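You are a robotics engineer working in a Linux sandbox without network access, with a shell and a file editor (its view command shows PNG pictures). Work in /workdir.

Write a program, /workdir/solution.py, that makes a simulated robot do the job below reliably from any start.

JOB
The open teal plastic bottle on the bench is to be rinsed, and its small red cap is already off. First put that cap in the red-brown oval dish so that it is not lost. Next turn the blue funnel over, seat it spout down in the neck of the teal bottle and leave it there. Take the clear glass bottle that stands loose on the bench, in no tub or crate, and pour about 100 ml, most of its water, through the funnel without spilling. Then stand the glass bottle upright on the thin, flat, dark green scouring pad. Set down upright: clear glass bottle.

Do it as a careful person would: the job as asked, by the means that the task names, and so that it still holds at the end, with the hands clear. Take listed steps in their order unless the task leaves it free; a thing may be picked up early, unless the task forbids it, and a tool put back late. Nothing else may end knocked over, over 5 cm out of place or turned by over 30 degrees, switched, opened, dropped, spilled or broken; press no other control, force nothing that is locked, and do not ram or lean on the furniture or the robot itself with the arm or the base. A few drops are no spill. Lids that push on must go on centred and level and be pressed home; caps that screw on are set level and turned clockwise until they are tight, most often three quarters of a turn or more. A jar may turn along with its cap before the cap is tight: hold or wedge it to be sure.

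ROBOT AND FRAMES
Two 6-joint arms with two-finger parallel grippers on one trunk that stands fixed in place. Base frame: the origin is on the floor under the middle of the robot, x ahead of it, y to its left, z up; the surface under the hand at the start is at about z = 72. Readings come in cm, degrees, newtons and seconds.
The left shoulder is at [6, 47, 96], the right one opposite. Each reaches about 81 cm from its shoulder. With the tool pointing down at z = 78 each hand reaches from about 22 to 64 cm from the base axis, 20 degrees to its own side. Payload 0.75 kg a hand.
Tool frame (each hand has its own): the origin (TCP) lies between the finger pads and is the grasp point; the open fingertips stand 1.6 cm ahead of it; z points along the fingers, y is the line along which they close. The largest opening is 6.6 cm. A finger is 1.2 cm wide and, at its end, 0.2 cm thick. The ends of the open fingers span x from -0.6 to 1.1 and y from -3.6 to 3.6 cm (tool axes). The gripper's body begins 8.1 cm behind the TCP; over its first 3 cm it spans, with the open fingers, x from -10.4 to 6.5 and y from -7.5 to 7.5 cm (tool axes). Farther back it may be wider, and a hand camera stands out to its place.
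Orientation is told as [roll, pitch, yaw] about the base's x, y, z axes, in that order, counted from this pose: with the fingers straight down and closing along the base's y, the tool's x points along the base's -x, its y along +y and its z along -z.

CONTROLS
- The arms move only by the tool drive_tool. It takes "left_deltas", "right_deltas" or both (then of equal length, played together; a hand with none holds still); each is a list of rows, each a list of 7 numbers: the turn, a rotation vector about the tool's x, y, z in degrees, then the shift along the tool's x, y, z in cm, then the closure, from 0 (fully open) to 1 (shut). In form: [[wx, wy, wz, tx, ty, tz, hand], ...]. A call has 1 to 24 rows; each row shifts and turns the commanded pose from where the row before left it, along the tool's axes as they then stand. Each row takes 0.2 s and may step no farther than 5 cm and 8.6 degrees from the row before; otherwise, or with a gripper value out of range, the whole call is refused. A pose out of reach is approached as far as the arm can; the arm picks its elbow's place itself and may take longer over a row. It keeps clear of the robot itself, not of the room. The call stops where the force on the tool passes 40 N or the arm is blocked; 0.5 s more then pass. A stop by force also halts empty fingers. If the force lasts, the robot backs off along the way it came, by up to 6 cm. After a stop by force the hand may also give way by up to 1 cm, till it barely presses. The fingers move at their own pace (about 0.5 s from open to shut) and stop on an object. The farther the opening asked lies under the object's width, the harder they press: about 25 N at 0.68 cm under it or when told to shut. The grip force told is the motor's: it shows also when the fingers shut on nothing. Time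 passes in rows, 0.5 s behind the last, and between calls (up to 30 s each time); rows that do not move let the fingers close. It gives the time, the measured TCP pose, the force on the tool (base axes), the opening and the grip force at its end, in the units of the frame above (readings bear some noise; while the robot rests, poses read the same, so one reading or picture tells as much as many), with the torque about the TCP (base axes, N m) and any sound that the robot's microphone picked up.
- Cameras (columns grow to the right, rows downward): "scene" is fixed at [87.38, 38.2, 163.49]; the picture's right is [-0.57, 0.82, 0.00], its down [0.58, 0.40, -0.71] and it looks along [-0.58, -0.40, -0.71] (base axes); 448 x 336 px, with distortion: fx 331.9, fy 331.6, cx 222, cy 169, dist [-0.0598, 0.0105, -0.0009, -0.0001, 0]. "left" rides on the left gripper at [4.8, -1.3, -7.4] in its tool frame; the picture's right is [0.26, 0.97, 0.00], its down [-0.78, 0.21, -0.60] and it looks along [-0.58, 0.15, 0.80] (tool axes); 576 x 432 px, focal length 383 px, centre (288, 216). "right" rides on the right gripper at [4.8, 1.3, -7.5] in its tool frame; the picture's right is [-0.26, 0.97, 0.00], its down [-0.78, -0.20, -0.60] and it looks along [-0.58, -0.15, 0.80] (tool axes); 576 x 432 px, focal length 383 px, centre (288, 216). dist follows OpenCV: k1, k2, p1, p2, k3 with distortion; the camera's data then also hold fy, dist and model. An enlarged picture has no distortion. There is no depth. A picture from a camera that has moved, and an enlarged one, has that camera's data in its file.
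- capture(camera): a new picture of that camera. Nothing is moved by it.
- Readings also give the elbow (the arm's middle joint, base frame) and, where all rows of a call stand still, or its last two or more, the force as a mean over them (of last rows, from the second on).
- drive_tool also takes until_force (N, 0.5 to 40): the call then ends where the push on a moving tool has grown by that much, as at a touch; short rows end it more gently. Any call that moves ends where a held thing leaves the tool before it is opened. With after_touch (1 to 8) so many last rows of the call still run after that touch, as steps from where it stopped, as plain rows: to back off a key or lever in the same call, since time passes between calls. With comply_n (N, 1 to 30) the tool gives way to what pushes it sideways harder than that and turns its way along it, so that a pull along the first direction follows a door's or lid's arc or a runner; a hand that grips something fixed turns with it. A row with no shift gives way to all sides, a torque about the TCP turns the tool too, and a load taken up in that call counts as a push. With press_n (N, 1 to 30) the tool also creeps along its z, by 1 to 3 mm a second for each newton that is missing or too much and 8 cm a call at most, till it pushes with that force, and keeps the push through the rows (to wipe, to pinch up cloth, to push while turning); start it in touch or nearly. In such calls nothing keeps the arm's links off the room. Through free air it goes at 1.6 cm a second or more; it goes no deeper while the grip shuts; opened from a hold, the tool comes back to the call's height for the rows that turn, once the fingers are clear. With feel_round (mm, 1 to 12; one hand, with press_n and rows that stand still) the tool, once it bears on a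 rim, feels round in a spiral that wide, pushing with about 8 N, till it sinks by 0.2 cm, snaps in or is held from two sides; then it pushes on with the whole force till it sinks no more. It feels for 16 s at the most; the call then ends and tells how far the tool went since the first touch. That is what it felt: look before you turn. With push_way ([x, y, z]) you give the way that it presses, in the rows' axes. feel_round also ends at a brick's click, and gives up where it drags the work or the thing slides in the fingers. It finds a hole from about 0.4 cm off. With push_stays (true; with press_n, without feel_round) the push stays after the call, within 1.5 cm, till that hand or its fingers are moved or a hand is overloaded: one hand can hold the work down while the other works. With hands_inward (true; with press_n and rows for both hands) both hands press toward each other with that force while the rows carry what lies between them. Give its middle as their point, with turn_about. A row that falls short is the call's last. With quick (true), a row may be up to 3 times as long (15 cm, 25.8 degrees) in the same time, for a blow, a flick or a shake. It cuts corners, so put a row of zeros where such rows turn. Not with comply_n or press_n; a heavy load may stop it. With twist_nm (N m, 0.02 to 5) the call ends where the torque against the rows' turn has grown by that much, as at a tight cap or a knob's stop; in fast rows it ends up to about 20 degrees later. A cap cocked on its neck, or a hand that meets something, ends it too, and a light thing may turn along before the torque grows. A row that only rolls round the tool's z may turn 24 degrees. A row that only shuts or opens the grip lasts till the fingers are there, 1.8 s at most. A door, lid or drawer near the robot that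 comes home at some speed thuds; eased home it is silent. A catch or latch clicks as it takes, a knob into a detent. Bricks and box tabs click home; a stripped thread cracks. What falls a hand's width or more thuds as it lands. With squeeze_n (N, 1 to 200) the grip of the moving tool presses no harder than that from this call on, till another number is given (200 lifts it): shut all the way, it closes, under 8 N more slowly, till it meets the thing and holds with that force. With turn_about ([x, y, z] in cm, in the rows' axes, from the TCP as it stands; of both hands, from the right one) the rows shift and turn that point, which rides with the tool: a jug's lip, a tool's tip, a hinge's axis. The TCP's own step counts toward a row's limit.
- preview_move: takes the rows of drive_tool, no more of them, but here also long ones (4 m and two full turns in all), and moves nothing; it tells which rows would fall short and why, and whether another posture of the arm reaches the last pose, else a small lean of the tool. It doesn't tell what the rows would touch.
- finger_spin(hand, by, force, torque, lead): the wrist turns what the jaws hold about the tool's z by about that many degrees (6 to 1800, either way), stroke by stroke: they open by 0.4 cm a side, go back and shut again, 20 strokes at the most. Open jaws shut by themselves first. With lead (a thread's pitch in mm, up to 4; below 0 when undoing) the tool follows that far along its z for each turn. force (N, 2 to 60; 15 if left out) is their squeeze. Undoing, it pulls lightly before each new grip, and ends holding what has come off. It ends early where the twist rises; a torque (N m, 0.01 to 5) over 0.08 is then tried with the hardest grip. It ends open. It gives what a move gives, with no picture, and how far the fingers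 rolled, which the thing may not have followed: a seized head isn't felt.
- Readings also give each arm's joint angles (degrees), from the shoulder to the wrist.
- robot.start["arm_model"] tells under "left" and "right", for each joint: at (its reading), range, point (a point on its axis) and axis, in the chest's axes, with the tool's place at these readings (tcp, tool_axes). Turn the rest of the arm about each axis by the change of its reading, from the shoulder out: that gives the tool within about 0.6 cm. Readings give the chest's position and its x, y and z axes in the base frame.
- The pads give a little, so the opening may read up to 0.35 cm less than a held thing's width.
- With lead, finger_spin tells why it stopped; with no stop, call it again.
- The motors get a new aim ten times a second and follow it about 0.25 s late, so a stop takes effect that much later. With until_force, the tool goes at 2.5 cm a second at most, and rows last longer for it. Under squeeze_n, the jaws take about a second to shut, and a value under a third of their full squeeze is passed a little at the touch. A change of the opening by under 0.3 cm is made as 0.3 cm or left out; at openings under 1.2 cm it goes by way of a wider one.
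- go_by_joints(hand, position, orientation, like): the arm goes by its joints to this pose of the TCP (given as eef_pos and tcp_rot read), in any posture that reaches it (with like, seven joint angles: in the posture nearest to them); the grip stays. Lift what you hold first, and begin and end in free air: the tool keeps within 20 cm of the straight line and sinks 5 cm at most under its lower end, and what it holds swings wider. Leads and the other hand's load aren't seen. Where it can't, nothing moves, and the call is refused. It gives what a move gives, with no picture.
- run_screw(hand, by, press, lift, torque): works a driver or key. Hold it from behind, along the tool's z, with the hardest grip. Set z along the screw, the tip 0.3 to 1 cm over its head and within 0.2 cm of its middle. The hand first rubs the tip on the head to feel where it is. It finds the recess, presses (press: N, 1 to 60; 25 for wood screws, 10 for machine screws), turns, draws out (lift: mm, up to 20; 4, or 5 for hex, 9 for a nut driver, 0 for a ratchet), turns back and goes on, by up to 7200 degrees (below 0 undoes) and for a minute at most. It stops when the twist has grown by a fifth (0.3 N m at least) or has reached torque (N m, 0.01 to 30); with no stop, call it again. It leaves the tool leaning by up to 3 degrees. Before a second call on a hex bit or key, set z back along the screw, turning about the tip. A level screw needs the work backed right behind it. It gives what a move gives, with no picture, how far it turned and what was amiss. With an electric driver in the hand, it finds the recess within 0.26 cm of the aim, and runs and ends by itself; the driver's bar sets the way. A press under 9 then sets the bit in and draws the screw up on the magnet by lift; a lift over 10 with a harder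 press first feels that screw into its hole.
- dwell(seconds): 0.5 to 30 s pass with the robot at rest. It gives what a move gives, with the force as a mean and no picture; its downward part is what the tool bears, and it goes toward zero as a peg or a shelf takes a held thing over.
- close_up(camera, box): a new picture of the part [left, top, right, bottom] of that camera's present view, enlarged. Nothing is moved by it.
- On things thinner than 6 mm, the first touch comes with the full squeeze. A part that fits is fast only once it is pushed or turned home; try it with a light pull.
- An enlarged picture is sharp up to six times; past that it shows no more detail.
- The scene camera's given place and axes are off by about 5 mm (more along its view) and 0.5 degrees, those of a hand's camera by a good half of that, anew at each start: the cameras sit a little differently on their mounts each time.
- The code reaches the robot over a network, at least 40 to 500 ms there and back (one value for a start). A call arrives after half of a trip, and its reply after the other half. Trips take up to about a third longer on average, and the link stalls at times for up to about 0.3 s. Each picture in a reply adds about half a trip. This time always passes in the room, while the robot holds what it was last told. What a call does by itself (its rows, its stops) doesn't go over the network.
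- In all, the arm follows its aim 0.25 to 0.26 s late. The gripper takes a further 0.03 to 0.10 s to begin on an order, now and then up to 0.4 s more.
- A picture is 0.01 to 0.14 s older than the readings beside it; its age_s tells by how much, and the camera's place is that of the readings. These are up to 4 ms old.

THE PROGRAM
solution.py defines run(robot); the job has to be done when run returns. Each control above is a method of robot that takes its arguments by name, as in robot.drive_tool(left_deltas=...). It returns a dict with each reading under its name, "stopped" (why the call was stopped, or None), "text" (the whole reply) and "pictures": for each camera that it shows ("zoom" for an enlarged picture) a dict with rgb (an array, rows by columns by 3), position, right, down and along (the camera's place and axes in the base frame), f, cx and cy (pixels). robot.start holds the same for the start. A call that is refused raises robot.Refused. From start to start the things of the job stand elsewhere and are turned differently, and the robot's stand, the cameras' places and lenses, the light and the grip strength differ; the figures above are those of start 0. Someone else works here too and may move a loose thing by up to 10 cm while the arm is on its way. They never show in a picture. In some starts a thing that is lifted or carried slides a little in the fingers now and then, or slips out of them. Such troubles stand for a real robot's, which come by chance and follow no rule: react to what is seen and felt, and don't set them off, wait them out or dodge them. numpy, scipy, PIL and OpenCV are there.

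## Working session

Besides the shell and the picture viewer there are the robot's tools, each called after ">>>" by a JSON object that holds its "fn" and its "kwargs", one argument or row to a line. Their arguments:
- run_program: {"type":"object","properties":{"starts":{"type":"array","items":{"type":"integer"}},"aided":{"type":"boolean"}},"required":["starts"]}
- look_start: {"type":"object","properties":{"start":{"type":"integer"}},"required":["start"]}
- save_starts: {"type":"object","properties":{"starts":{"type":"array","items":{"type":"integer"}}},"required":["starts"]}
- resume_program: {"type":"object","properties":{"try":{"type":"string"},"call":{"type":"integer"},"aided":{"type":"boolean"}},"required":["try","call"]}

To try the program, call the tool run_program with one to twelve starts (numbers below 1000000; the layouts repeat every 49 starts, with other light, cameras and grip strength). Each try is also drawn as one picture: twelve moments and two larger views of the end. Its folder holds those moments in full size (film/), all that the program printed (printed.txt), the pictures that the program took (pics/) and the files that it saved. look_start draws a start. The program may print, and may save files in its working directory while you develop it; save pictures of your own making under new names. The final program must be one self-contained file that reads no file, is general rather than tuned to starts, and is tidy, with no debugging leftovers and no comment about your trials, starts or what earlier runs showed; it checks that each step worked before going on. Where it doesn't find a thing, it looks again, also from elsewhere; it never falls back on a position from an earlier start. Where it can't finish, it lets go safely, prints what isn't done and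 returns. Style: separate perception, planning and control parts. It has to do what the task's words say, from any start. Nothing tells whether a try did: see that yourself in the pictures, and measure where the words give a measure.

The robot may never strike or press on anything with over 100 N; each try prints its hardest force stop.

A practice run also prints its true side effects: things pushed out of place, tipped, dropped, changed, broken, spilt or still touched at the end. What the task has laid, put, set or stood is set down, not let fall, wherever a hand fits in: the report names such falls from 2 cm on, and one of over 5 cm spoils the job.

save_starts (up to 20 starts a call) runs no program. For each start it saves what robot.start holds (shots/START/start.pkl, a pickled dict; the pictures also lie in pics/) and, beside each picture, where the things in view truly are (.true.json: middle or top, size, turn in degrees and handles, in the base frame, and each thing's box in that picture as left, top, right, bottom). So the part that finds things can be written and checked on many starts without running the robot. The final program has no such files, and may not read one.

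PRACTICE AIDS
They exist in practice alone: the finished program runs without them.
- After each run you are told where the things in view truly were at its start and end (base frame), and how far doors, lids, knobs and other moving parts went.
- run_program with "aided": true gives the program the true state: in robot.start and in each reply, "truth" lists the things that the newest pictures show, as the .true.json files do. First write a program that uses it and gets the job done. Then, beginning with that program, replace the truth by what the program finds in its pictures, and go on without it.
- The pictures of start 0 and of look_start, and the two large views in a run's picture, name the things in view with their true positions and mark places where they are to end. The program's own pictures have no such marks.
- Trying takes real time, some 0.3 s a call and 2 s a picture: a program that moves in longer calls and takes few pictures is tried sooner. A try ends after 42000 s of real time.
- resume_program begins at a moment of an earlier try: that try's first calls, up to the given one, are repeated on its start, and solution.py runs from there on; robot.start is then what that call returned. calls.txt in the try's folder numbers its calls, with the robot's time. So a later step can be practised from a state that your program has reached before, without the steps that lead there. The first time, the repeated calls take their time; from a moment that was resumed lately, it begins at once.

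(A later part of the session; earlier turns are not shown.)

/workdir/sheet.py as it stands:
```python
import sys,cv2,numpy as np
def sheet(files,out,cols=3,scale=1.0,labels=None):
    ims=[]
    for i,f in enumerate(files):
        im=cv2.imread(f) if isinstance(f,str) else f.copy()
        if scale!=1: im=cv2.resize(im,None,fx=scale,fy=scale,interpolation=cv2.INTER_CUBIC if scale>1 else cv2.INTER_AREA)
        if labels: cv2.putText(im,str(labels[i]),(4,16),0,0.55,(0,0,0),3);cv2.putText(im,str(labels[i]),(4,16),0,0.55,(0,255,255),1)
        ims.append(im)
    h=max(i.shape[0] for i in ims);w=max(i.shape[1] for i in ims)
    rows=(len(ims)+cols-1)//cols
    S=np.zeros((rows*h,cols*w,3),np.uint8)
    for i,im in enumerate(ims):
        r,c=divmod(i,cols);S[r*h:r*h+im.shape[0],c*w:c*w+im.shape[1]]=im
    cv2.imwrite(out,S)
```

View /workdir/tmp/s0.png

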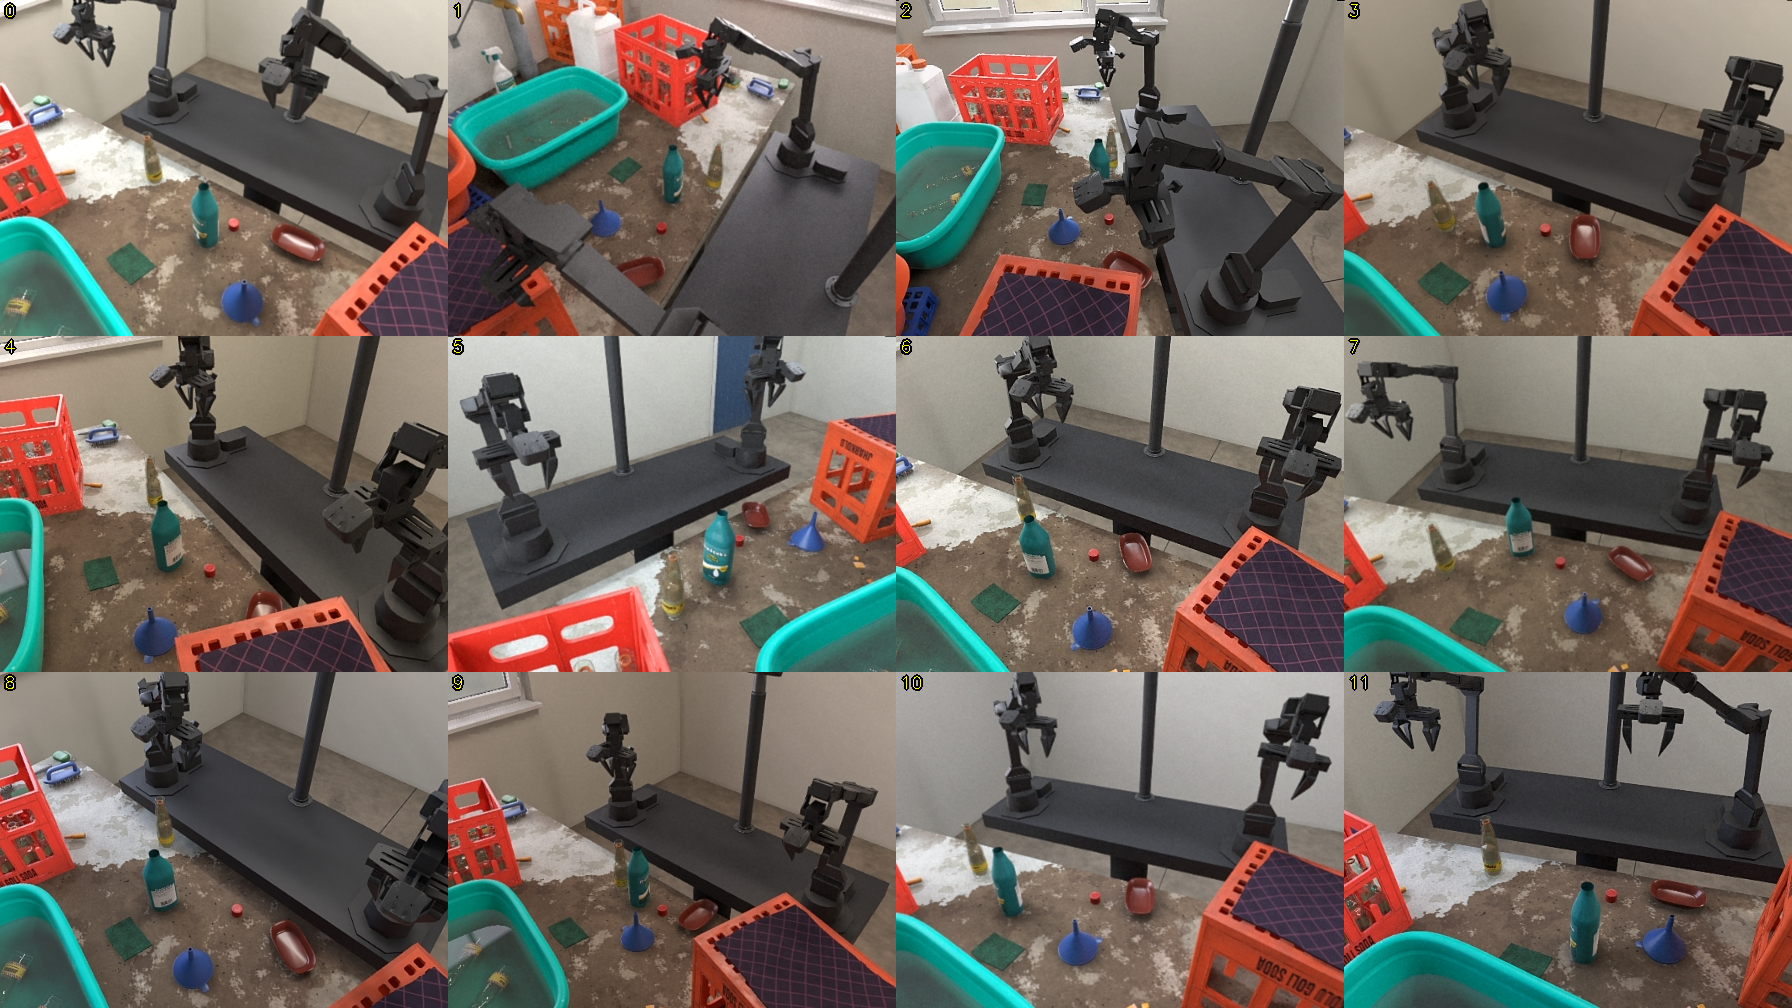

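View /workdir/tmp/s1.png

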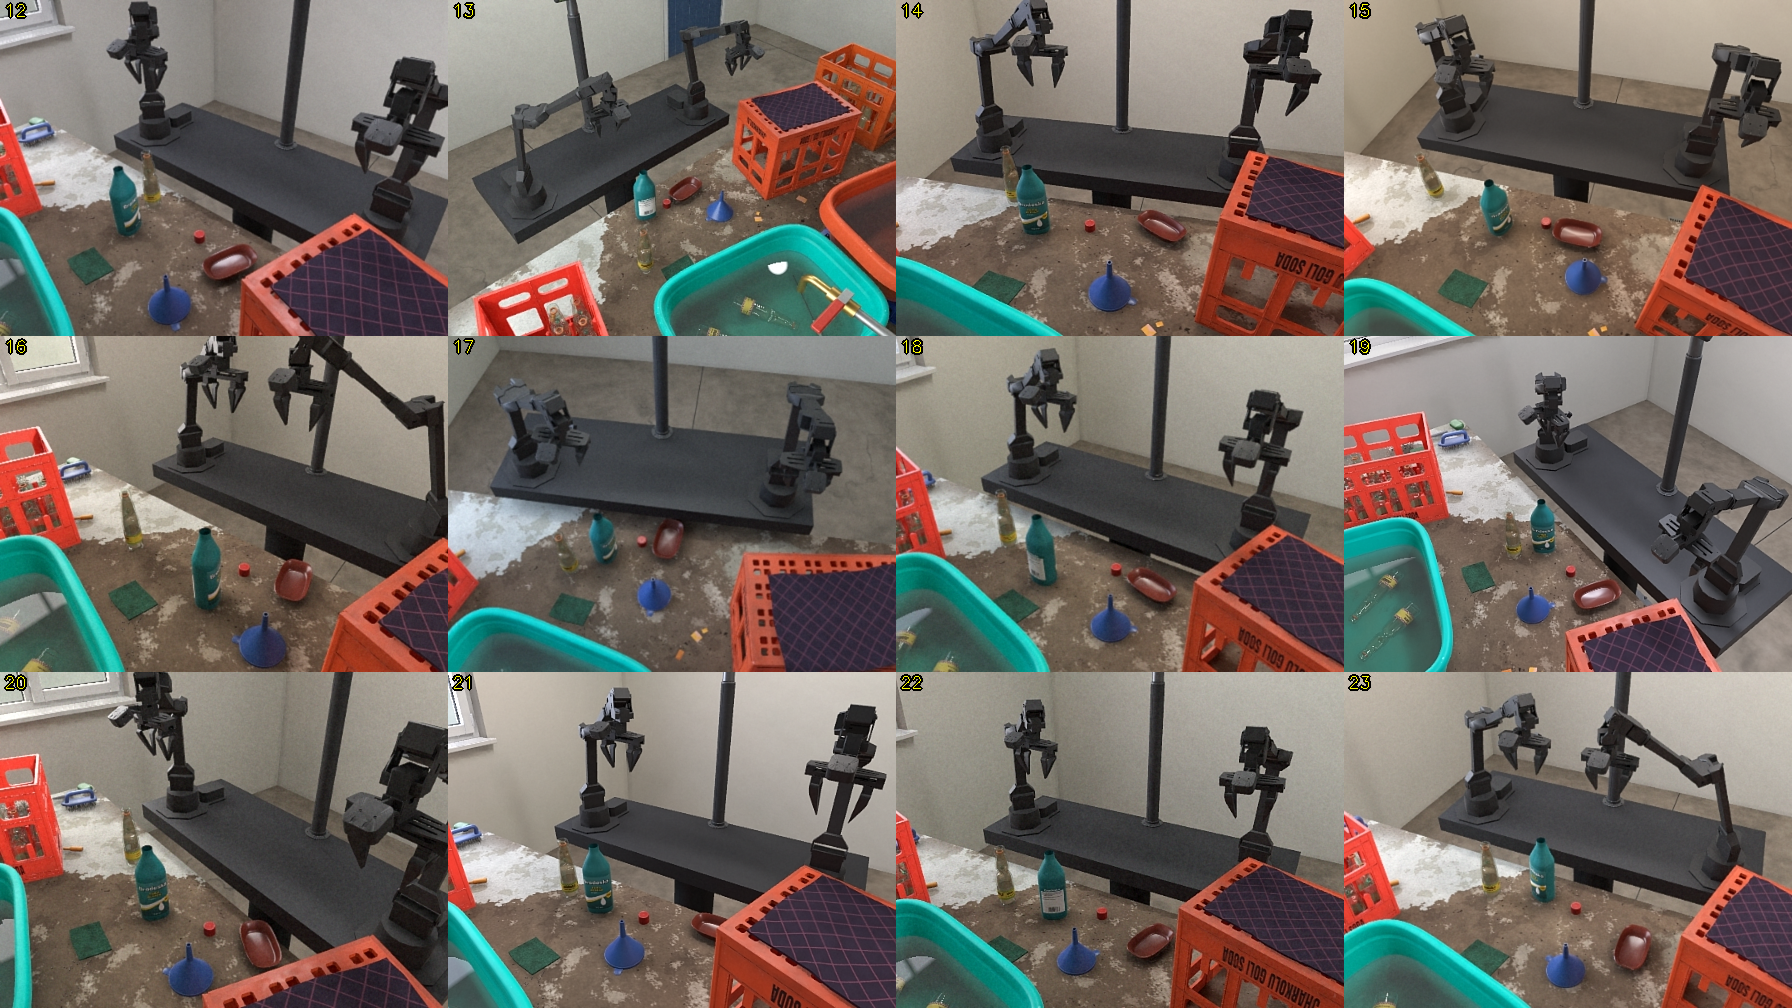

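View /workdir/tmp/s2.png

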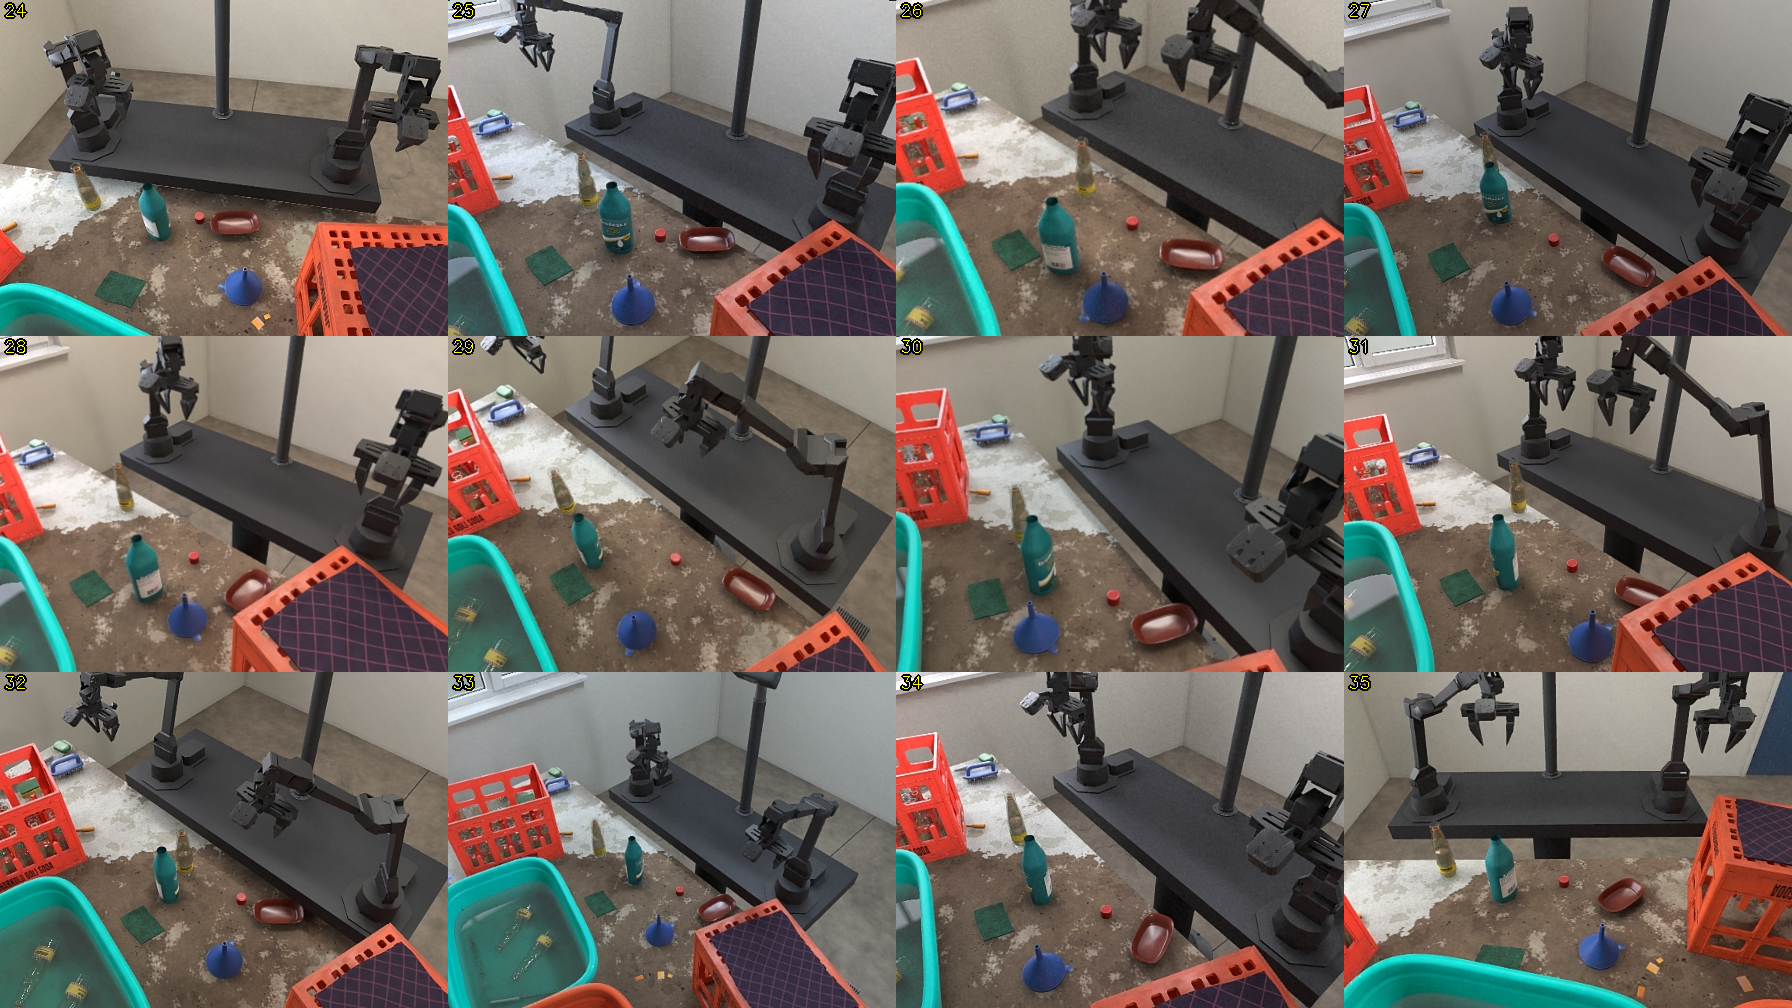

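View /workdir/tmp/s3.png

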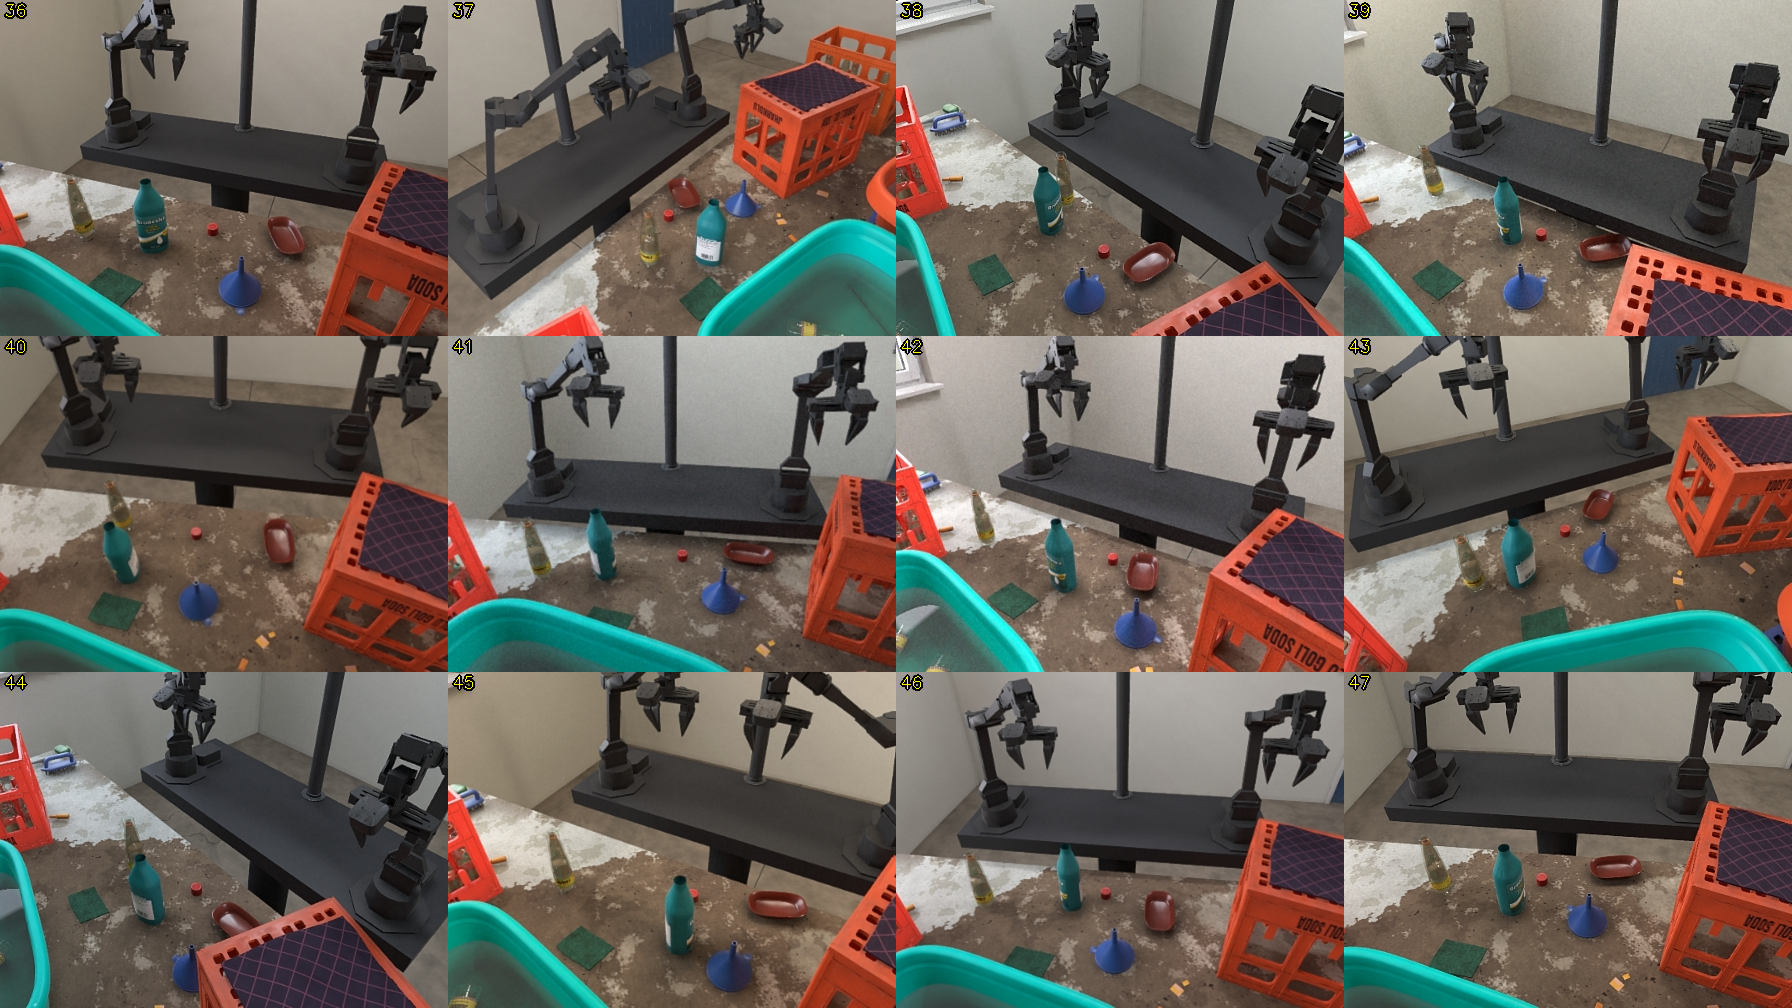

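```bash
cd /workdir; cat > solution.py <<'E'
import numpy as np, json
def run(robot):
    print(robot.start.get('truth'))
    for box in ([215,272,275,332],[170,175,250,255],[120,125,190,195],[220,210,330,270]):
        r=robot.close_up(camera='scene',box=box)
        print({k:(v if k!='pictures' else {c:{a:(b if a!='rgb' else b.shape) for a,b in p.items()} for c,p in v.items()}) for k,v in r.items() if k!='truth'})
    r=robot.close_up(camera='left',box=[245,135,345,235])
    r=robot.drive_tool(left_deltas=[[0,0,0,0,0,1,0]]*3)
    print({k:(v if k!='pictures' else {c:{a:(b if a!='rgb' else b.shape) for a,b in p.items()} for c,p in v.items()}) for k,v in r.items() if k!='truth'})
    r=robot.preview_move(left_deltas=[[0,0,0,0,0,10,0],[0,90,0,0,0,0,0]])
    print(r)
    r=robot.capture(camera='left')
    print({k:(v if k!='pictures' else {c:{a:(b if a!='rgb' else b.shape) for a,b in p.items()} for c,p in v.items()}) for k,v in r.items()})
    print([a for a in dir(robot) if not a.startswith('_')])
E
```

```text
(no output)
```

>>> {"fn": "run_program", "kwargs": {
  "starts": [0],
  "aided": true
}}

```text
start 0: the program ran to its end; ended at 2 s after 8 calls; force stops 0; side effects: none; picture: runs/005_start0/film.png
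truly, at the start (base frame, cm): lid middle [32.0, 5.0, 73.4], turned -90.0 degrees; soap dish middle [26.9, 25.5, 73.5], turned -86.0 degrees; funnel middle [52.4, 21.7, 78.2], turned 67.0 degrees; thick bleach bottle middle [40.2, -0.2, 85.1], turned 60.0 degrees; dirty bottle middle [31.1, -30.5, 83.4], turned 172.0 degrees; scouring pad middle [61.1, -13.6, 72.3], its own corners [[57.5, -6.5, 72.3], [55.7, -18.8, 72.3], [64.4, -20.7, 72.5], [66.1, -8.3, 72.3]], 100% lying open
truly, at the end (base frame, cm): lid middle [32.0, 5.0, 73.4], turned -90.0 degrees; soap dish middle [26.9, 25.5, 73.5], turned -86.0 degrees; funnel middle [52.4, 21.7, 78.2], turned 67.0 degrees; thick bleach bottle middle [40.2, -0.2, 85.1], turned 60.0 degrees; dirty bottle middle [31.1, -30.5, 83.4], turned 172.0 degrees; scouring pad middle [61.1, -13.6, 72.3], its own corners [[57.5, -6.5, 72.3], [55.7, -18.8, 72.3], [64.4, -20.7, 72.5], [66.1, -8.3, 72.3]], 100% lying open
 'row 2 (row 2: joint 5 at its end (1 is at the shoulder); short by 0.1 cm and 30.0 degrees; no clear posture reaches the last pose from here; it does with the tool turned by [0.0, 0.0, 15.0] degrees about the base axes)', 'truth': [{'name': 'lid', 'centre': [32.0, 5.0, 73.4], 'size': [3.6, 3.6, 2.8], 'yaw': -90.0, 'tilt': 0, 'foot_top_z': [72.0, 74.8]}, {'name': 'soap dish', 'centre': [26.9, 25.5, 73.5], 'size': [16.8, 9.6, 3.0], 'yaw': -86.0, 'tilt': 0, 'foot_top_z': [72.0, 75.0]}, {'name': 'funnel', 'centre': [52.4, 21.7, 78.2], 'size': [13.5, 11.5, 12.5], 'yaw': 67.0, 'tilt': 0, 'foot_top_z': [72.0, 84.5]}, {'name': 'thick bleach bottle', 'centre': [40.2, -0.2, 85.1], 'size': [8.8, 7.0, 26.3], 'yaw': 60.0, 'tilt': 0, 'foot_top_z': [72.0, 98.3]}, {'name': 'dirty bottle', 'centre': [31.1, -30.5, 83.4], 'size':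 [5.9, 5.6, 22.8], 'yaw': 172.0, 'tilt': 0, 'foot_top_z': [72.0, 94.8]}, {'name': 'scouring pad', 'centre': [61.1, -13.6, 72.3], 'corners': [[66.1, -8.3, 72.3], [57.5, -6.5, 72.3], [55.7, -18.8, 72.3], [64.4, -20.7, 72.5]], 'top_z': 72.5, 'own_corners': [[57.5, -6.5, 72.3], [55.7, -18.8, 72.3], [64.4, -20.7, 72.5], [66.1, -8.3, 72.3]], 'lies_open': 1.0}], 'pictures': {}}
{'stopped': None, 'text': 'taken', 'taken': '', 'truth': [{'name': 'lid', 'centre': [32.0, 5.0, 73.4], 'size': [3.6, 3.6, 2.8], 'yaw': -90.0, 'tilt': 0, 'foot_top_z': [72.0, 74.8]}, {'name': 'soap dish', 'centre': [26.9, 25.5, 73.5], 'size': [16.8, 9.6, 3.0], 'yaw': -86.0, 'tilt': 0, 'foot_top_z': [72.0, 75.0]}, {'name': 'funnel', 'centre': [52.4, 21.7, 78.2], 'size': [13.5, 11.5, 12.5], 'yaw': 67.0, 'tilt': 0, 'foot_top_z': [72.0, 84.5]}, {'name': 'thick bleach bottle', 'centre': [40.2, -0.2, 85.1], 'size': [8.8, 7.0, 26.3], 'yaw': 60.0, 'tilt': 0, 'foot_top_z': [72.0, 98.3]}, {'name': 'dirty bottle', 'centre': [31.1, -30.5, 83.4], 'size': [5.9, 5.6, 22.8], 'yaw': 172.0, 'tilt': 0, 'foot_top_z': [72.0, 94.8]}, {'name': 'scouring pad', 'centre': [61.1, -13.6, 72.3], 'corners': [[66.1, -8.3, 72.3], [57.5, -6.5, 72.3], [55.7, -18.8, 72.3], [64.4, -20.7, 72.5]], 'top_z': 72.5, 'own_corners': [[57.5, -6.5, 72.3], [55.7, -18.8, 72.3], [64.4, -20.7, 72.5], [66.1, -8.3, 72.3]], 'lies_open': 1.0}], 'pictures': {'left': {'position': array([ 20.96,  12.49, 122.74]), 'right': array([-0.2579,  0.9657,  0.0305]), 'down': array([0.7842, 0.1909, 0.5904]), 'along': array([ 0.5643,  0.1761, -0.8065]), 'f': 383.0, 'cx': 288.0, 'cy': 216.0, 'age_s': 0.044, 'rgb': (432, 576, 3)}}}
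['Refused', 'start']
```

```bash
cd /workdir; ls -R runs/005_start0; cut -c1-2200 runs/005_start0/printed.txt | sed -n '2p;6p;7p'; cat runs/005_start0/calls.txt; python3 -c "
from sheet import *
import glob
fs=sorted(glob.glob('runs/005_start0/pics/*zoom*.png'))
print(fs,[cv2.imread(f).shape for f in fs])
sheet(fs,'tmp/a.png',3,1)"
```

```text
runs/005_start0:
calls.txt
film
film.png
pics
printed.txt
solution.py

runs/005_start0/film:
00_0s.png
01_0s.png
02_0s.png
03_0s.png
04_0s.png
05_0s.png
06_2s.png
07_2s.png
08_2s.png
09_2s.png
10_2s.png
11_2s.png

runs/005_start0/pics:
000_left.json
000_left.png
000_right.json
000_right.png
000_scene.json
000_scene.png
001_zoom.json
001_zoom.png
002_zoom.json
002_zoom.png
003_zoom.json
003_zoom.png
004_zoom.json
004_zoom.png
005_zoom.json
005_zoom.png
008_left.json
008_left.png
{'stopped': None, 'text': '5.34 times; it has an f, cx and cy of its own', '5.34 times; it has an f, cx and cy of its own': '', 'pictures': {'zoom': {'position': array([ 87.38,  38.2 , 163.49]), 'right': array([-0.5695,  0.822 ,  0.    ]), 'down': array([ 0.5816,  0.4029, -0.7067]), 'along': array([-0.5809, -0.4024, -0.7076]), 'f': 1773.8, 'cx': 98.6, 'cy': -554.7, 'age_s': 0.125, 'rgb': (333, 448, 3)}}}
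{'stopped': None, 'text': "time: 1.9\nleft_eef_pos: [25.57, 13.86, 115.36]\nleft_tcp_rot: [1.6, 0.9, 0.1]\nleft_ft_force: [10.8, -18.2, 13.4]\nleft_ft_torque: [0.22, 0.25, 0.01]\nleft_finger_gap: 6.59\nleft_gripper_force: 0.0\nleft_joint angles: [59.5, 10.2, 0.0, 58.6, 0.0, 113.0, 59.5]\nleft_elbow: [11.69, 37.4, 124.49]\nright_eef_pos: [30.07, -47.01, 115.87]\nright_tcp_rot: [0.0, 0.2, -0.2]\nright_ft_force: [1.2, 0.8, 1.1]\nright_ft_torque: [0.1, 0.04, 0.03]\nright_finger_gap: 6.59\nright_gripper_force: 0.2\nright_joint angles: [0.0, -19.3, 0.0, 90.7, 0.0, 108.9, 0.1]\nright_elbow: [1.72, -47.01, 126.31]\nleft joints allow a turn about the tool's z of: [230.0, -110.0]\nchest position: [-0.01, 0.01, 95.99]\nchest axes: [[1.0, 0.0, 0.0], [0.0, 1.0, 0.0], [0.0, 0.0, 1.0]]", 'time': 1.9, 'left_eef_pos': [25.57, 13.86, 115.36], 'left_tcp_rot': [1.6, 0.9, 0.1], 'left_ft_force': [10.8, -18.2, 13.4], 'left_ft_torque': [0.22, 0.25, 0.01], 'left_finger_gap': 6.59, 'left_gripper_force': 0.0, 'left_joint angles': [59.5, 10.2, 0.0, 58.6, 0.0, 113.0, 59.5], 'left_elbow': [11.69, 37.4, 124.49], 'right_eef_pos': [30.07, -47.01, 115.87], 'right_tcp_rot': [0.0, 0.2, -0.2], 'right_ft_force': [1.2, 0.8, 1.1], 'right_ft_torque': [0.1, 0.04, 0.03], 'right_finger_gap': 6.59, 'right_gripper_force': 0.2, 'right_joint angles': [0.0, -19.3, 0.0, 90.7, 0.0, 108.9, 0.1], 'right_elbow': [1.72, -47.01, 126.31], "left joints allow a turn about the tool's z of": [230.0, -110.0], 'chest position': [-0.01, 0.01, 95.99], 'chest axes': [[1.0, 0.0, 0.0], [0.0, 1.0, 0.0], [0.0, 0.0, 1.0]], 'pictures': {}}
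{'stopped': None, 'text': 'left hand would fall short: row 2 (row 2: joint 5 at its end (1 is at the shoulder); short by 0.1 cm and 30.0 degrees; no clear posture reaches the last pose from here; it does with the tool turned by [0.0, 0.0, 15.0] degrees about the base axes)', 'left hand would fall short': 'row 2 (row 2: joint 5 at its end (1 is at the shoulder); short by 0.1 cm and 30.0 degrees; no clear posture reaches the last pose from here; it does with the tool turned by [0.0, 0.0, 15.0] degrees about the base axes)', 'truth': [{'name': 'lid', 'centre': [32.0, 5.0, 73.4], 'size': [3.6, 3.6, 2.8], 'yaw': -90.0, 'tilt': 0, 'foot_top_z': [72.0, 74.8]}, {'name': 'soap dish', 'centre': [26.9, 25.5, 73.5], 'size': [16.8, 9.6, 3.0], 'yaw': -86.0, 'tilt': 0, 'foot_top_z': [72.0, 75.0]}, {'name': 'funnel', 'centre': [52.4, 21.7, 78.2], 'size': [13.5, 11.5, 12.5], 'yaw': 67.0, 'tilt': 0, 'foot_top_z': [72.0, 84.5]}, {'name': 'thick bleach bottle', 'centre': [40.2, -0.2, 85.1], 'size': [8.8, 7.0, 26.3], 'yaw': 60.0, 'tilt': 0, 'foot_top_z': [72.0, 98.3]}, {'name': 'dirty bottle', 'centre': [31.1, -30.5, 83.4], 'size': [5.9, 5.6, 22.8], 'yaw': 172.0, 'tilt': 0, 'foot_top_z': [72.0, 94.8]}, {'name': 'scouring pad', 'centre': [61.1, -13.6, 72.3], 'corners': [[66.1, -8.3, 72.3], [57.5, -6.5, 72.3], [55.7, -18.8, 72.3], [64.4, -20.7, 72.5]], 'top_z': 72.5, 'own_corners': [[57.5, -6.5, 72.3], [55.7, -18.8, 72.3], [64.4, -20.7, 72.5], [66.1, -8.3, 72.3]], 'lies_open': 1.0}], 'pictures': {}}
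1 0.1 s close_up
2 0.2 s close_up
3 0.4 s close_up
4 0.5 s close_up
5 0.7 s close_up
6 1.9 s drive_tool
7 2.0 s preview_move
8 2.1 s capture
['runs/005_start0/pics/001_zoom.png', 'runs/005_start0/pics/002_zoom.png', 'runs/005_start0/pics/003_zoom.png', 'runs/005_start0/pics/004_zoom.png', 'runs/005_start0/pics/005_zoom.png'] [(333, 448, 3), (333, 448, 3), (333, 448, 3), (333, 448, 3), (432, 576, 3)]
```

View /workdir/tmp/a.png

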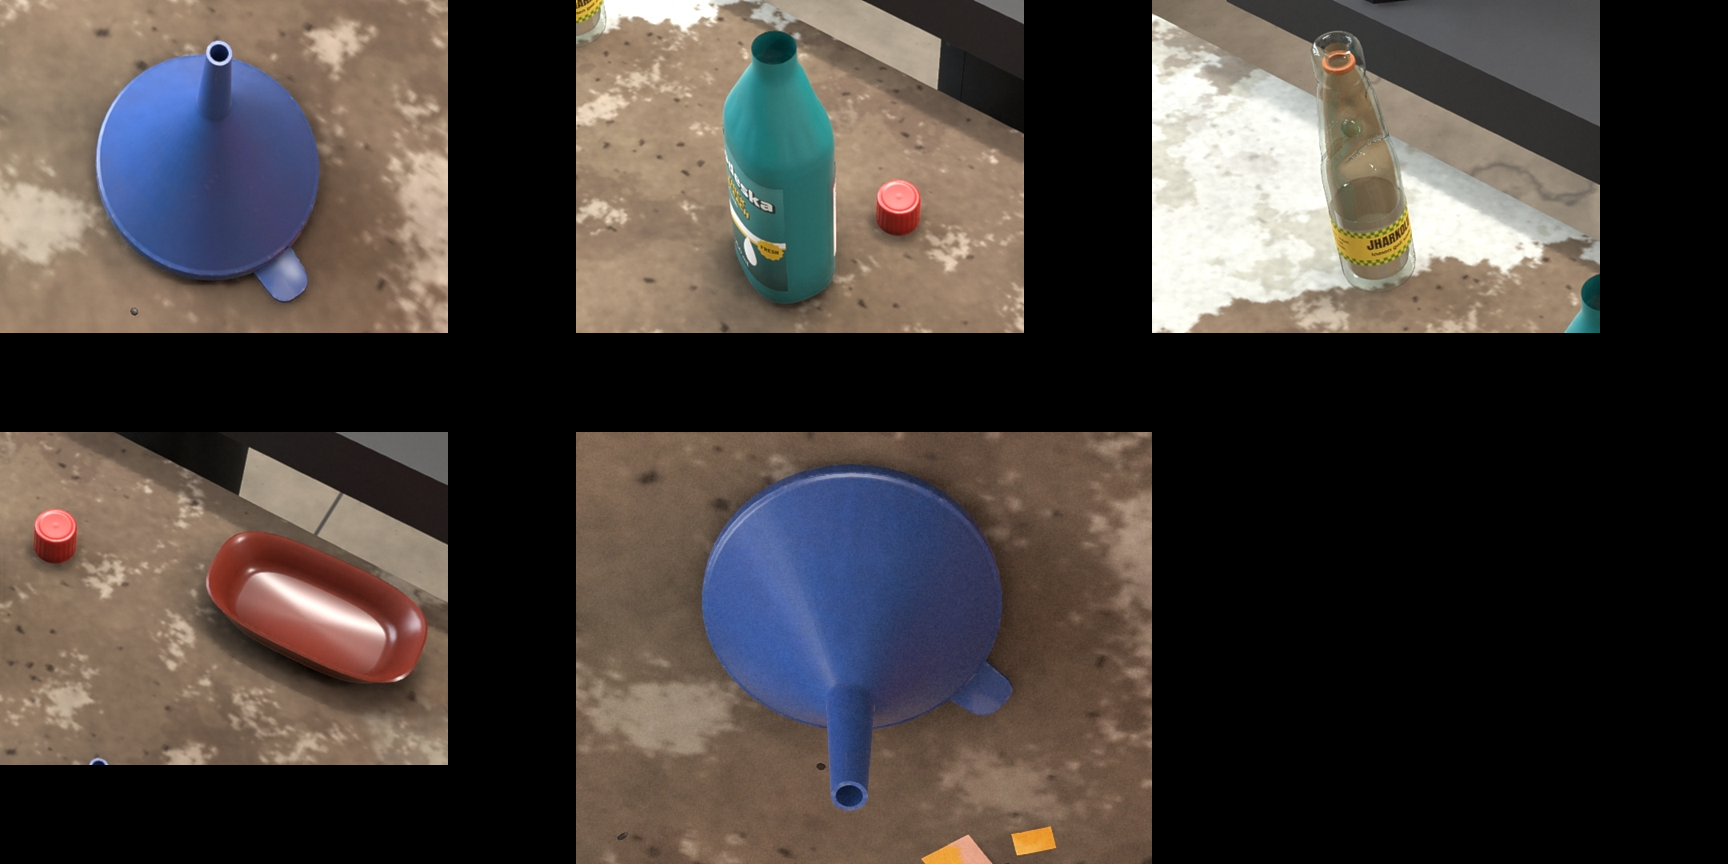

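```bash
cd /workdir; mkdir -p src
cat > src/kin.py <<'E'
import numpy as np
from scipy.spatial.transform import Rotation

UP = np.array([0.0, 0.0, 1.0])
TOOL_DOWN = np.diag([-1.0, 1.0, -1.0])


def unit(v):
    v = np.asarray(v, float)
    return v / max(np.linalg.norm(v), 1e-12)


def turn(axis, degrees):
    """Rotation matrix for a turn about an axis."""
    x, y, z = unit(axis)
    k = np.array([[0, -z, y], [z, 0, -x], [-y, x, 0]])
    a = np.radians(degrees)
    return np.eye(3) + np.sin(a) * k + (1 - np.cos(a)) * k @ k


def rotvec(R):
    return Rotation.from_matrix(R).as_rotvec(degrees=True)


def from_rotvec(w):
    return Rotation.from_rotvec(w, degrees=True).as_matrix()


def pose(R, p):
    T = np.eye(4)
    T[:3, :3], T[:3, 3] = R, p
    return T


def inverse(T):
    return pose(T[:3, :3].T, -T[:3, :3].T @ T[:3, 3])


def apply(T, points):
    return np.asarray(points, float) @ T[:3, :3].T + T[:3, 3]


def wrap(degrees):
    return (degrees + 180.0) % 360.0 - 180.0


def pose_from_reading(position, angles):
    return pose(Rotation.from_euler("xyz", angles, degrees=True).as_matrix() @ TOOL_DOWN, position)
E
python3 - <<'E'
import sys; sys.path.insert(0,'src')
from kin import *
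import pickle
np.set_printoptions(precision=3,suppress=True)
for s in (0,1):
  d=pickle.load(open(f'shots/{s}/start.pkl','rb'))
  for side in ('left','right'):
    m=d['arm_model'][side]
    T=np.eye(4)
    print(side)
    for q,p,a in zip(m['at'],m['point'],m['axis']):
        if np.linalg.norm(a)<.5: continue
        print('  ',apply(T,p),T[:3,:3]@a)
        R=turn(a,-q); T=T@pose(R,np.array(p)-R@p)
    print(T@pose(np.array(m['tool_axes']).T,m['tcp']))
E
```

```text
left
   [ 6.  47.  -4.8] [ 0.  0. -1.]
   [ 6. 47.  0.] [-0.  1.  0.]
   [11.955 47.001 29.999] [-0.  1. -0.]
   [11.958 47.005 50.001] [ 0. -0. -1.]
   [11.954 47.003 60.002] [0. 1. 0.]
   [11.957 47.003 70.472] [-0.  0. -1.]
[[ 1.     0.001 -0.001 11.954]
 [-0.001  1.    -0.    47.005]
 [ 0.001  0.     1.    79.973]
 [ 0.     0.     0.     1.   ]]
right
   [  6.   -47.    -4.81] [0. 0. 1.]
   [  6. -47.   0.] [-0.  1.  0.]
   [ 11.953 -47.003  29.996] [-0.  1. -0.]
   [ 11.947 -46.998  50.001] [-0. -0.  1.]
   [ 11.95 -47.    59.99] [0. 1. 0.]
   [ 11.947 -47.     70.46 ] [ 0. -0.  1.]
[[  1.     -0.001  -0.001  11.939]
 [  0.001   1.     -0.    -46.998]
 [  0.001  -0.      1.     79.961]
 [  0.      0.      0.      1.   ]]
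left
   [ 6.   47.   -4.81] [ 0.  0. -1.]
   [ 6. 47.  0.] [0. 1. 0.]
   [11.954 47.003 30.003] [ 0.  1. -0.]
   [11.962 47.    50.008] [-0. -0. -1.]
   [11.963 46.998 60.006] [ 0.  1. -0.]
   [11.968 46.998 70.477] [ 0. -0. -1.]
[[ 1.     0.001 -0.001 11.962]
 [-0.001  1.     0.    46.999]
 [ 0.001 -0.     1.    79.977]
 [ 0.     0.     0.     1.   ]]
right
   [  6.  -47.   -4.8] [0. 0. 1.]
   [  6. -47.   0.] [0. 1. 0.]
   [ 11.951 -46.995  30.001] [ 0.  1. -0.]
   [ 11.951 -46.995  50.003] [-0.  0.  1.]
   [ 11.955 -47.002  60.001] [ 0.  1. -0.]
   [ 11.952 -47.003  70.471] [-0.  0.  1.]
[[  1.     -0.001  -0.001  11.945]
 [  0.001   1.      0.    -46.998]
 [  0.001  -0.      1.     79.972]
 [  0.      0.      0.      1.   ]]
```

```bash
cd /workdir; cat >> src/kin.py <<'E'


def about_y(degrees):
    c, s = np.cos(np.radians(degrees)), np.sin(np.radians(degrees))
    o, i = np.zeros_like(c), np.ones_like(c)
    return np.stack([c, o, s, o, i, o, -s, o, c], -1).reshape(np.shape(c) + (3, 3))


def about_z(degrees):
    c, s = np.cos(np.radians(degrees)), np.sin(np.radians(degrees))
    o, i = np.zeros_like(c), np.ones_like(c)
    return np.stack([c, -s, o, s, c, o, o, o, i], -1).reshape(np.shape(c) + (3, 3))


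class Kinematics:
    """Closed-form kinematics of one arm: waist, shoulder, elbow and a roll-pitch-roll wrist."""

    JOINTS = [0, 1, 3, 4, 5, 6]

    def __init__(self, model, chest):
        T, points, axes = np.eye(4), [], []
        for j in self.JOINTS:
            point, axis = np.array(model["point"][j]), model["axis"][j]
            points.append(apply(T, point))
            axes.append(T[:3, :3] @ axis)
            R = turn(axis, -model["at"][j])
            T = T @ pose(R, point - R @ point)
        self.shoulder = points[1] + chest
        self.upper = points[2] - points[1]
        self.fore = np.linalg.norm(points[4] - points[2])
        self.hand = np.linalg.norm(apply(T, model["tcp"]) - points[4])
        self.sign = np.sign([axis[np.argmax(np.abs(axis))] for axis in axes])
        self.limits = np.array(model["range"])[self.JOINTS]

    def frames(self, q):
        """Elbow, wrist, and the tool's position and axes, for joint angles of shape (..., 6)."""
        q = np.moveaxis(np.asarray(q, float) * self.sign, -1, 0)
        R = about_z(q[0]) @ about_y(q[1])
        elbow = self.shoulder + R @ self.upper
        R = R @ about_y(q[2])
        wrist = elbow + self.fore * R[..., 2]
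        R = R @ about_z(q[3]) @ about_y(q[4]) @ about_z(q[5])
        return elbow, wrist, wrist + self.hand * R[..., 2], R

    def forward(self, q):
        _, _, tcp, R = self.frames(q)
        return pose(R, tcp)

    def solutions(self, T, margin=3.0):
        """The joint angles (none, one or two sets) that put the tool at T."""
        x, y, h = T[:3, 3] - self.hand * T[:3, 2] - self.shoulder
        upper, span = np.linalg.norm(self.upper), np.sqrt(x * x + y * y + h * h)
        if not 8.0 < span < upper + self.fore - 0.8:
            return []
        lean = np.degrees(np.arctan2(self.upper[0], self.upper[2]))
        rise = np.degrees(np.arccos((upper ** 2 + span ** 2 - self.fore ** 2) / (2 * upper * span)))
        bend = np.degrees(np.arccos((span ** 2 - upper ** 2 - self.fore ** 2) / (2 * upper * self.fore)))
        waist = np.degrees(np.arctan2(y, x))
        shoulder = np.degrees(np.arctan2(np.hypot(x, y), h)) - rise - lean
        elbow = bend + lean
        W = (about_z(waist) @ about_y(shoulder + elbow)).T @ T[:3, :3]
        roll = np.degrees(np.arctan2(W[1, 2], W[0, 2]))
        pitch = np.degrees(np.arccos(np.clip(W[2, 2], -1, 1)))
        spin = np.degrees(np.arctan2(W[2, 1], -W[2, 0]))
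        found = []
        for wrist in ((roll, pitch, spin), (roll + 180, -pitch, spin + 180)):
            q = wrap(np.array((waist, shoulder, elbow) + wrist) * self.sign)
            if np.all(q > self.limits[:, 0] + margin) and np.all(q < self.limits[:, 1] - margin):
                found.append(q)
        return found

    def nearest(self, T, like, margin=3.0):
        found = self.solutions(T, margin)
        return min(found, key=lambda q: np.abs(q - like).sum()) if found else None


def tool_axes(azimuth, dip, camera_up=False):
    """Tool axes with the fingers pointing along `azimuth`, `dip` degrees below level, and closing level."""
    return about_z(azimuth) @ about_y(90.0 + dip) @ about_z(180.0 if camera_up else 0.0)
E
cat > src/exp_common.py <<'E'
import pickle
LOG=[]
class Arm:
    def __init__(self, robot, side):
        self.robot, self.side = robot, side
        self.kin = Kinematics(robot.start['arm_model'][side], np.array(robot.start['chest position']))
        self.take(robot.start); self.cmd=self.T.copy(); self.grip=0.0
    def take(self, r):
        s=self.side
        self.T=pose_from_reading(r[s+'_eef_pos'], r[s+'_tcp_rot']); self.q=np.array(r[s+'_joint angles'])[Kinematics.JOINTS]
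        self.force=np.array(r[s+'_ft_force']); self.gap=r[s+'_finger_gap']; self.r=r
    def rows(self, poses, grips=None, **kw):
        rows=[]; P=self.cmd
        for i,T in enumerate(poses):
            D=inverse(P)@T; P=T
            rows.append(list(map(float,rotvec(D[:3,:3])))+list(map(float,D[:3,3]))+[float(self.grip if grips is None else grips[i])])
        for k in range(0,len(rows),24):
            r=self.robot.drive_tool(**{self.side+'_deltas':rows[k:k+24]},**kw)
            self.take(r); self.cmd=poses[min(k+23,len(rows)-1)]
            if r['stopped']: print('STOP',r['stopped'],r['text']); break
        if grips is not None: self.grip=grips[-1]
        self.report()
    def report(self,tag=''):
        D=self.T@inverse(self.cmd)
        print(tag,self.side,'t',self.r['time'],'pos',self.T[:3,3].round(2),'err',(self.T[:3,3]-self.cmd[:3,3]).round(2),rotvec(D[:3,:3]).round(1),'q',self.q,'F',self.force,'gap',self.gap)
    def line(self,T,step=2.5,ang=5,**kw):
        A=self.cmd; w=rotvec(A[:3,:3].T@T[:3,:3]); d=T[:3,3]-A[:3,3]
        n=int(max(1,np.ceil(np.linalg.norm(d)/step),np.ceil(np.linalg.norm(w)/ang)))
        self.rows([pose(A[:3,:3]@from_rotvec(w*k/n),A[:3,3]+d*k/n) for k in range(1,n+1)],**kw)
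    def joints(self,q):
        q0=self.kin.nearest(self.cmd,self.q,0)
        n=int(np.ceil(np.abs(q-q0).max()/7))+1
        while True:
            P=[self.kin.forward(q0+(q-q0)*k/n) for k in range(n+1)]
            if all(np.linalg.norm(a[:3,3]-b[:3,3])<4.5 and np.linalg.norm(rotvec(a[:3,:3].T@b[:3,:3]))<8 for a,b in zip(P,P[1:])): break
            n+=1
        print('joints to',q.round(1))
        self.rows(P[1:])
    def snap(self,tag,cam=None,box=None):
        r=self.robot.capture(camera=cam or self.side) if box is None else self.robot.close_up(camera=cam or self.side,box=box)
        p=list(r['pictures'].values())[0]
        LOG.append(dict(tag=tag,side=self.side,cam=cam or self.side,T=self.T.copy(),cmd=self.cmd.copy(),q=self.q.copy(),pic=p,truth=r.get('truth'),gap=self.gap))
        return p
def scene_box(robot,X,half):
    p=robot.start['pictures']['scene']; d=np.array(X)-p['position']; z=d@p['along']
    u,v=p['cx']+p['f']*(d@p['right'])/z,p['cy']+p['f']*(d@p['down'])/z; h=half*p['f']/z
    return [int(max(0,u-h*4/3)),int(max(0,v-h)),int(min(448,u+h*4/3)),int(min(336,v+h))]
def dump(): pickle.dump(LOG,open('log.pkl','wb'))
E
cat > src/e1.py <<'E'
def run(robot):
    tr={t['name']:np.array(t['centre']) for t in robot.start['truth']}
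    L=Arm(robot,'left')
    for X in ([40,15,72],[40,-20,72],[58,15,72],[58,-15,72]):
        L.snap('map','scene',scene_box(robot,X,19))
    L.snap('start')
    L.line(pose(L.cmd[:3,:3],L.cmd[:3,3]+[0,0,-3]))
    L.rows([L.cmd]*2);L.rows([L.cmd]*2)
    L.snap('a')
    L.line(pose(L.cmd[:3,:3],L.cmd[:3,3]+[0,0,3]))
    L.snap('b')
    L.line(pose(tool_axes(-45,90),[30,15,100]))
    L.snap('c')
    L.line(pose(tool_axes(-45,90),[30,15,86]))
    L.snap('d')
    L.snap('d','scene',scene_box(robot,[30,15,92],14))
    L.line(pose(tool_axes(-45,90),[30,15,100]))
    L.snap('e')
    f=tr['funnel']; az=np.degrees(np.arctan2(f[1]-47,f[0]-6))
    R=tool_axes(az,40); P=np.array([f[0],f[1],80.6])
    L.joints(L.kin.nearest(pose(R,P-15*R[:,2]+[0,0,5]),L.q))
    L.snap('f')
    R=tool_axes(az,10)
    L.line(pose(R,P-8*R[:,2]+[0,0,3]))
    L.snap('g')
    L.snap('g','scene',scene_box(robot,P-10*R[:,2],14))
    L.line(pose(R,P-8*R[:,2]))
    L.snap('h')
    L.line(pose(R,P-3*R[:,2]))
    L.snap('i')
    L.snap('i','scene',scene_box(robot,P-3*R[:,2],10))
    dump()
E
cat src/kin.py src/exp_common.py src/e1.py > solution.py
```

```text
(no output)
```

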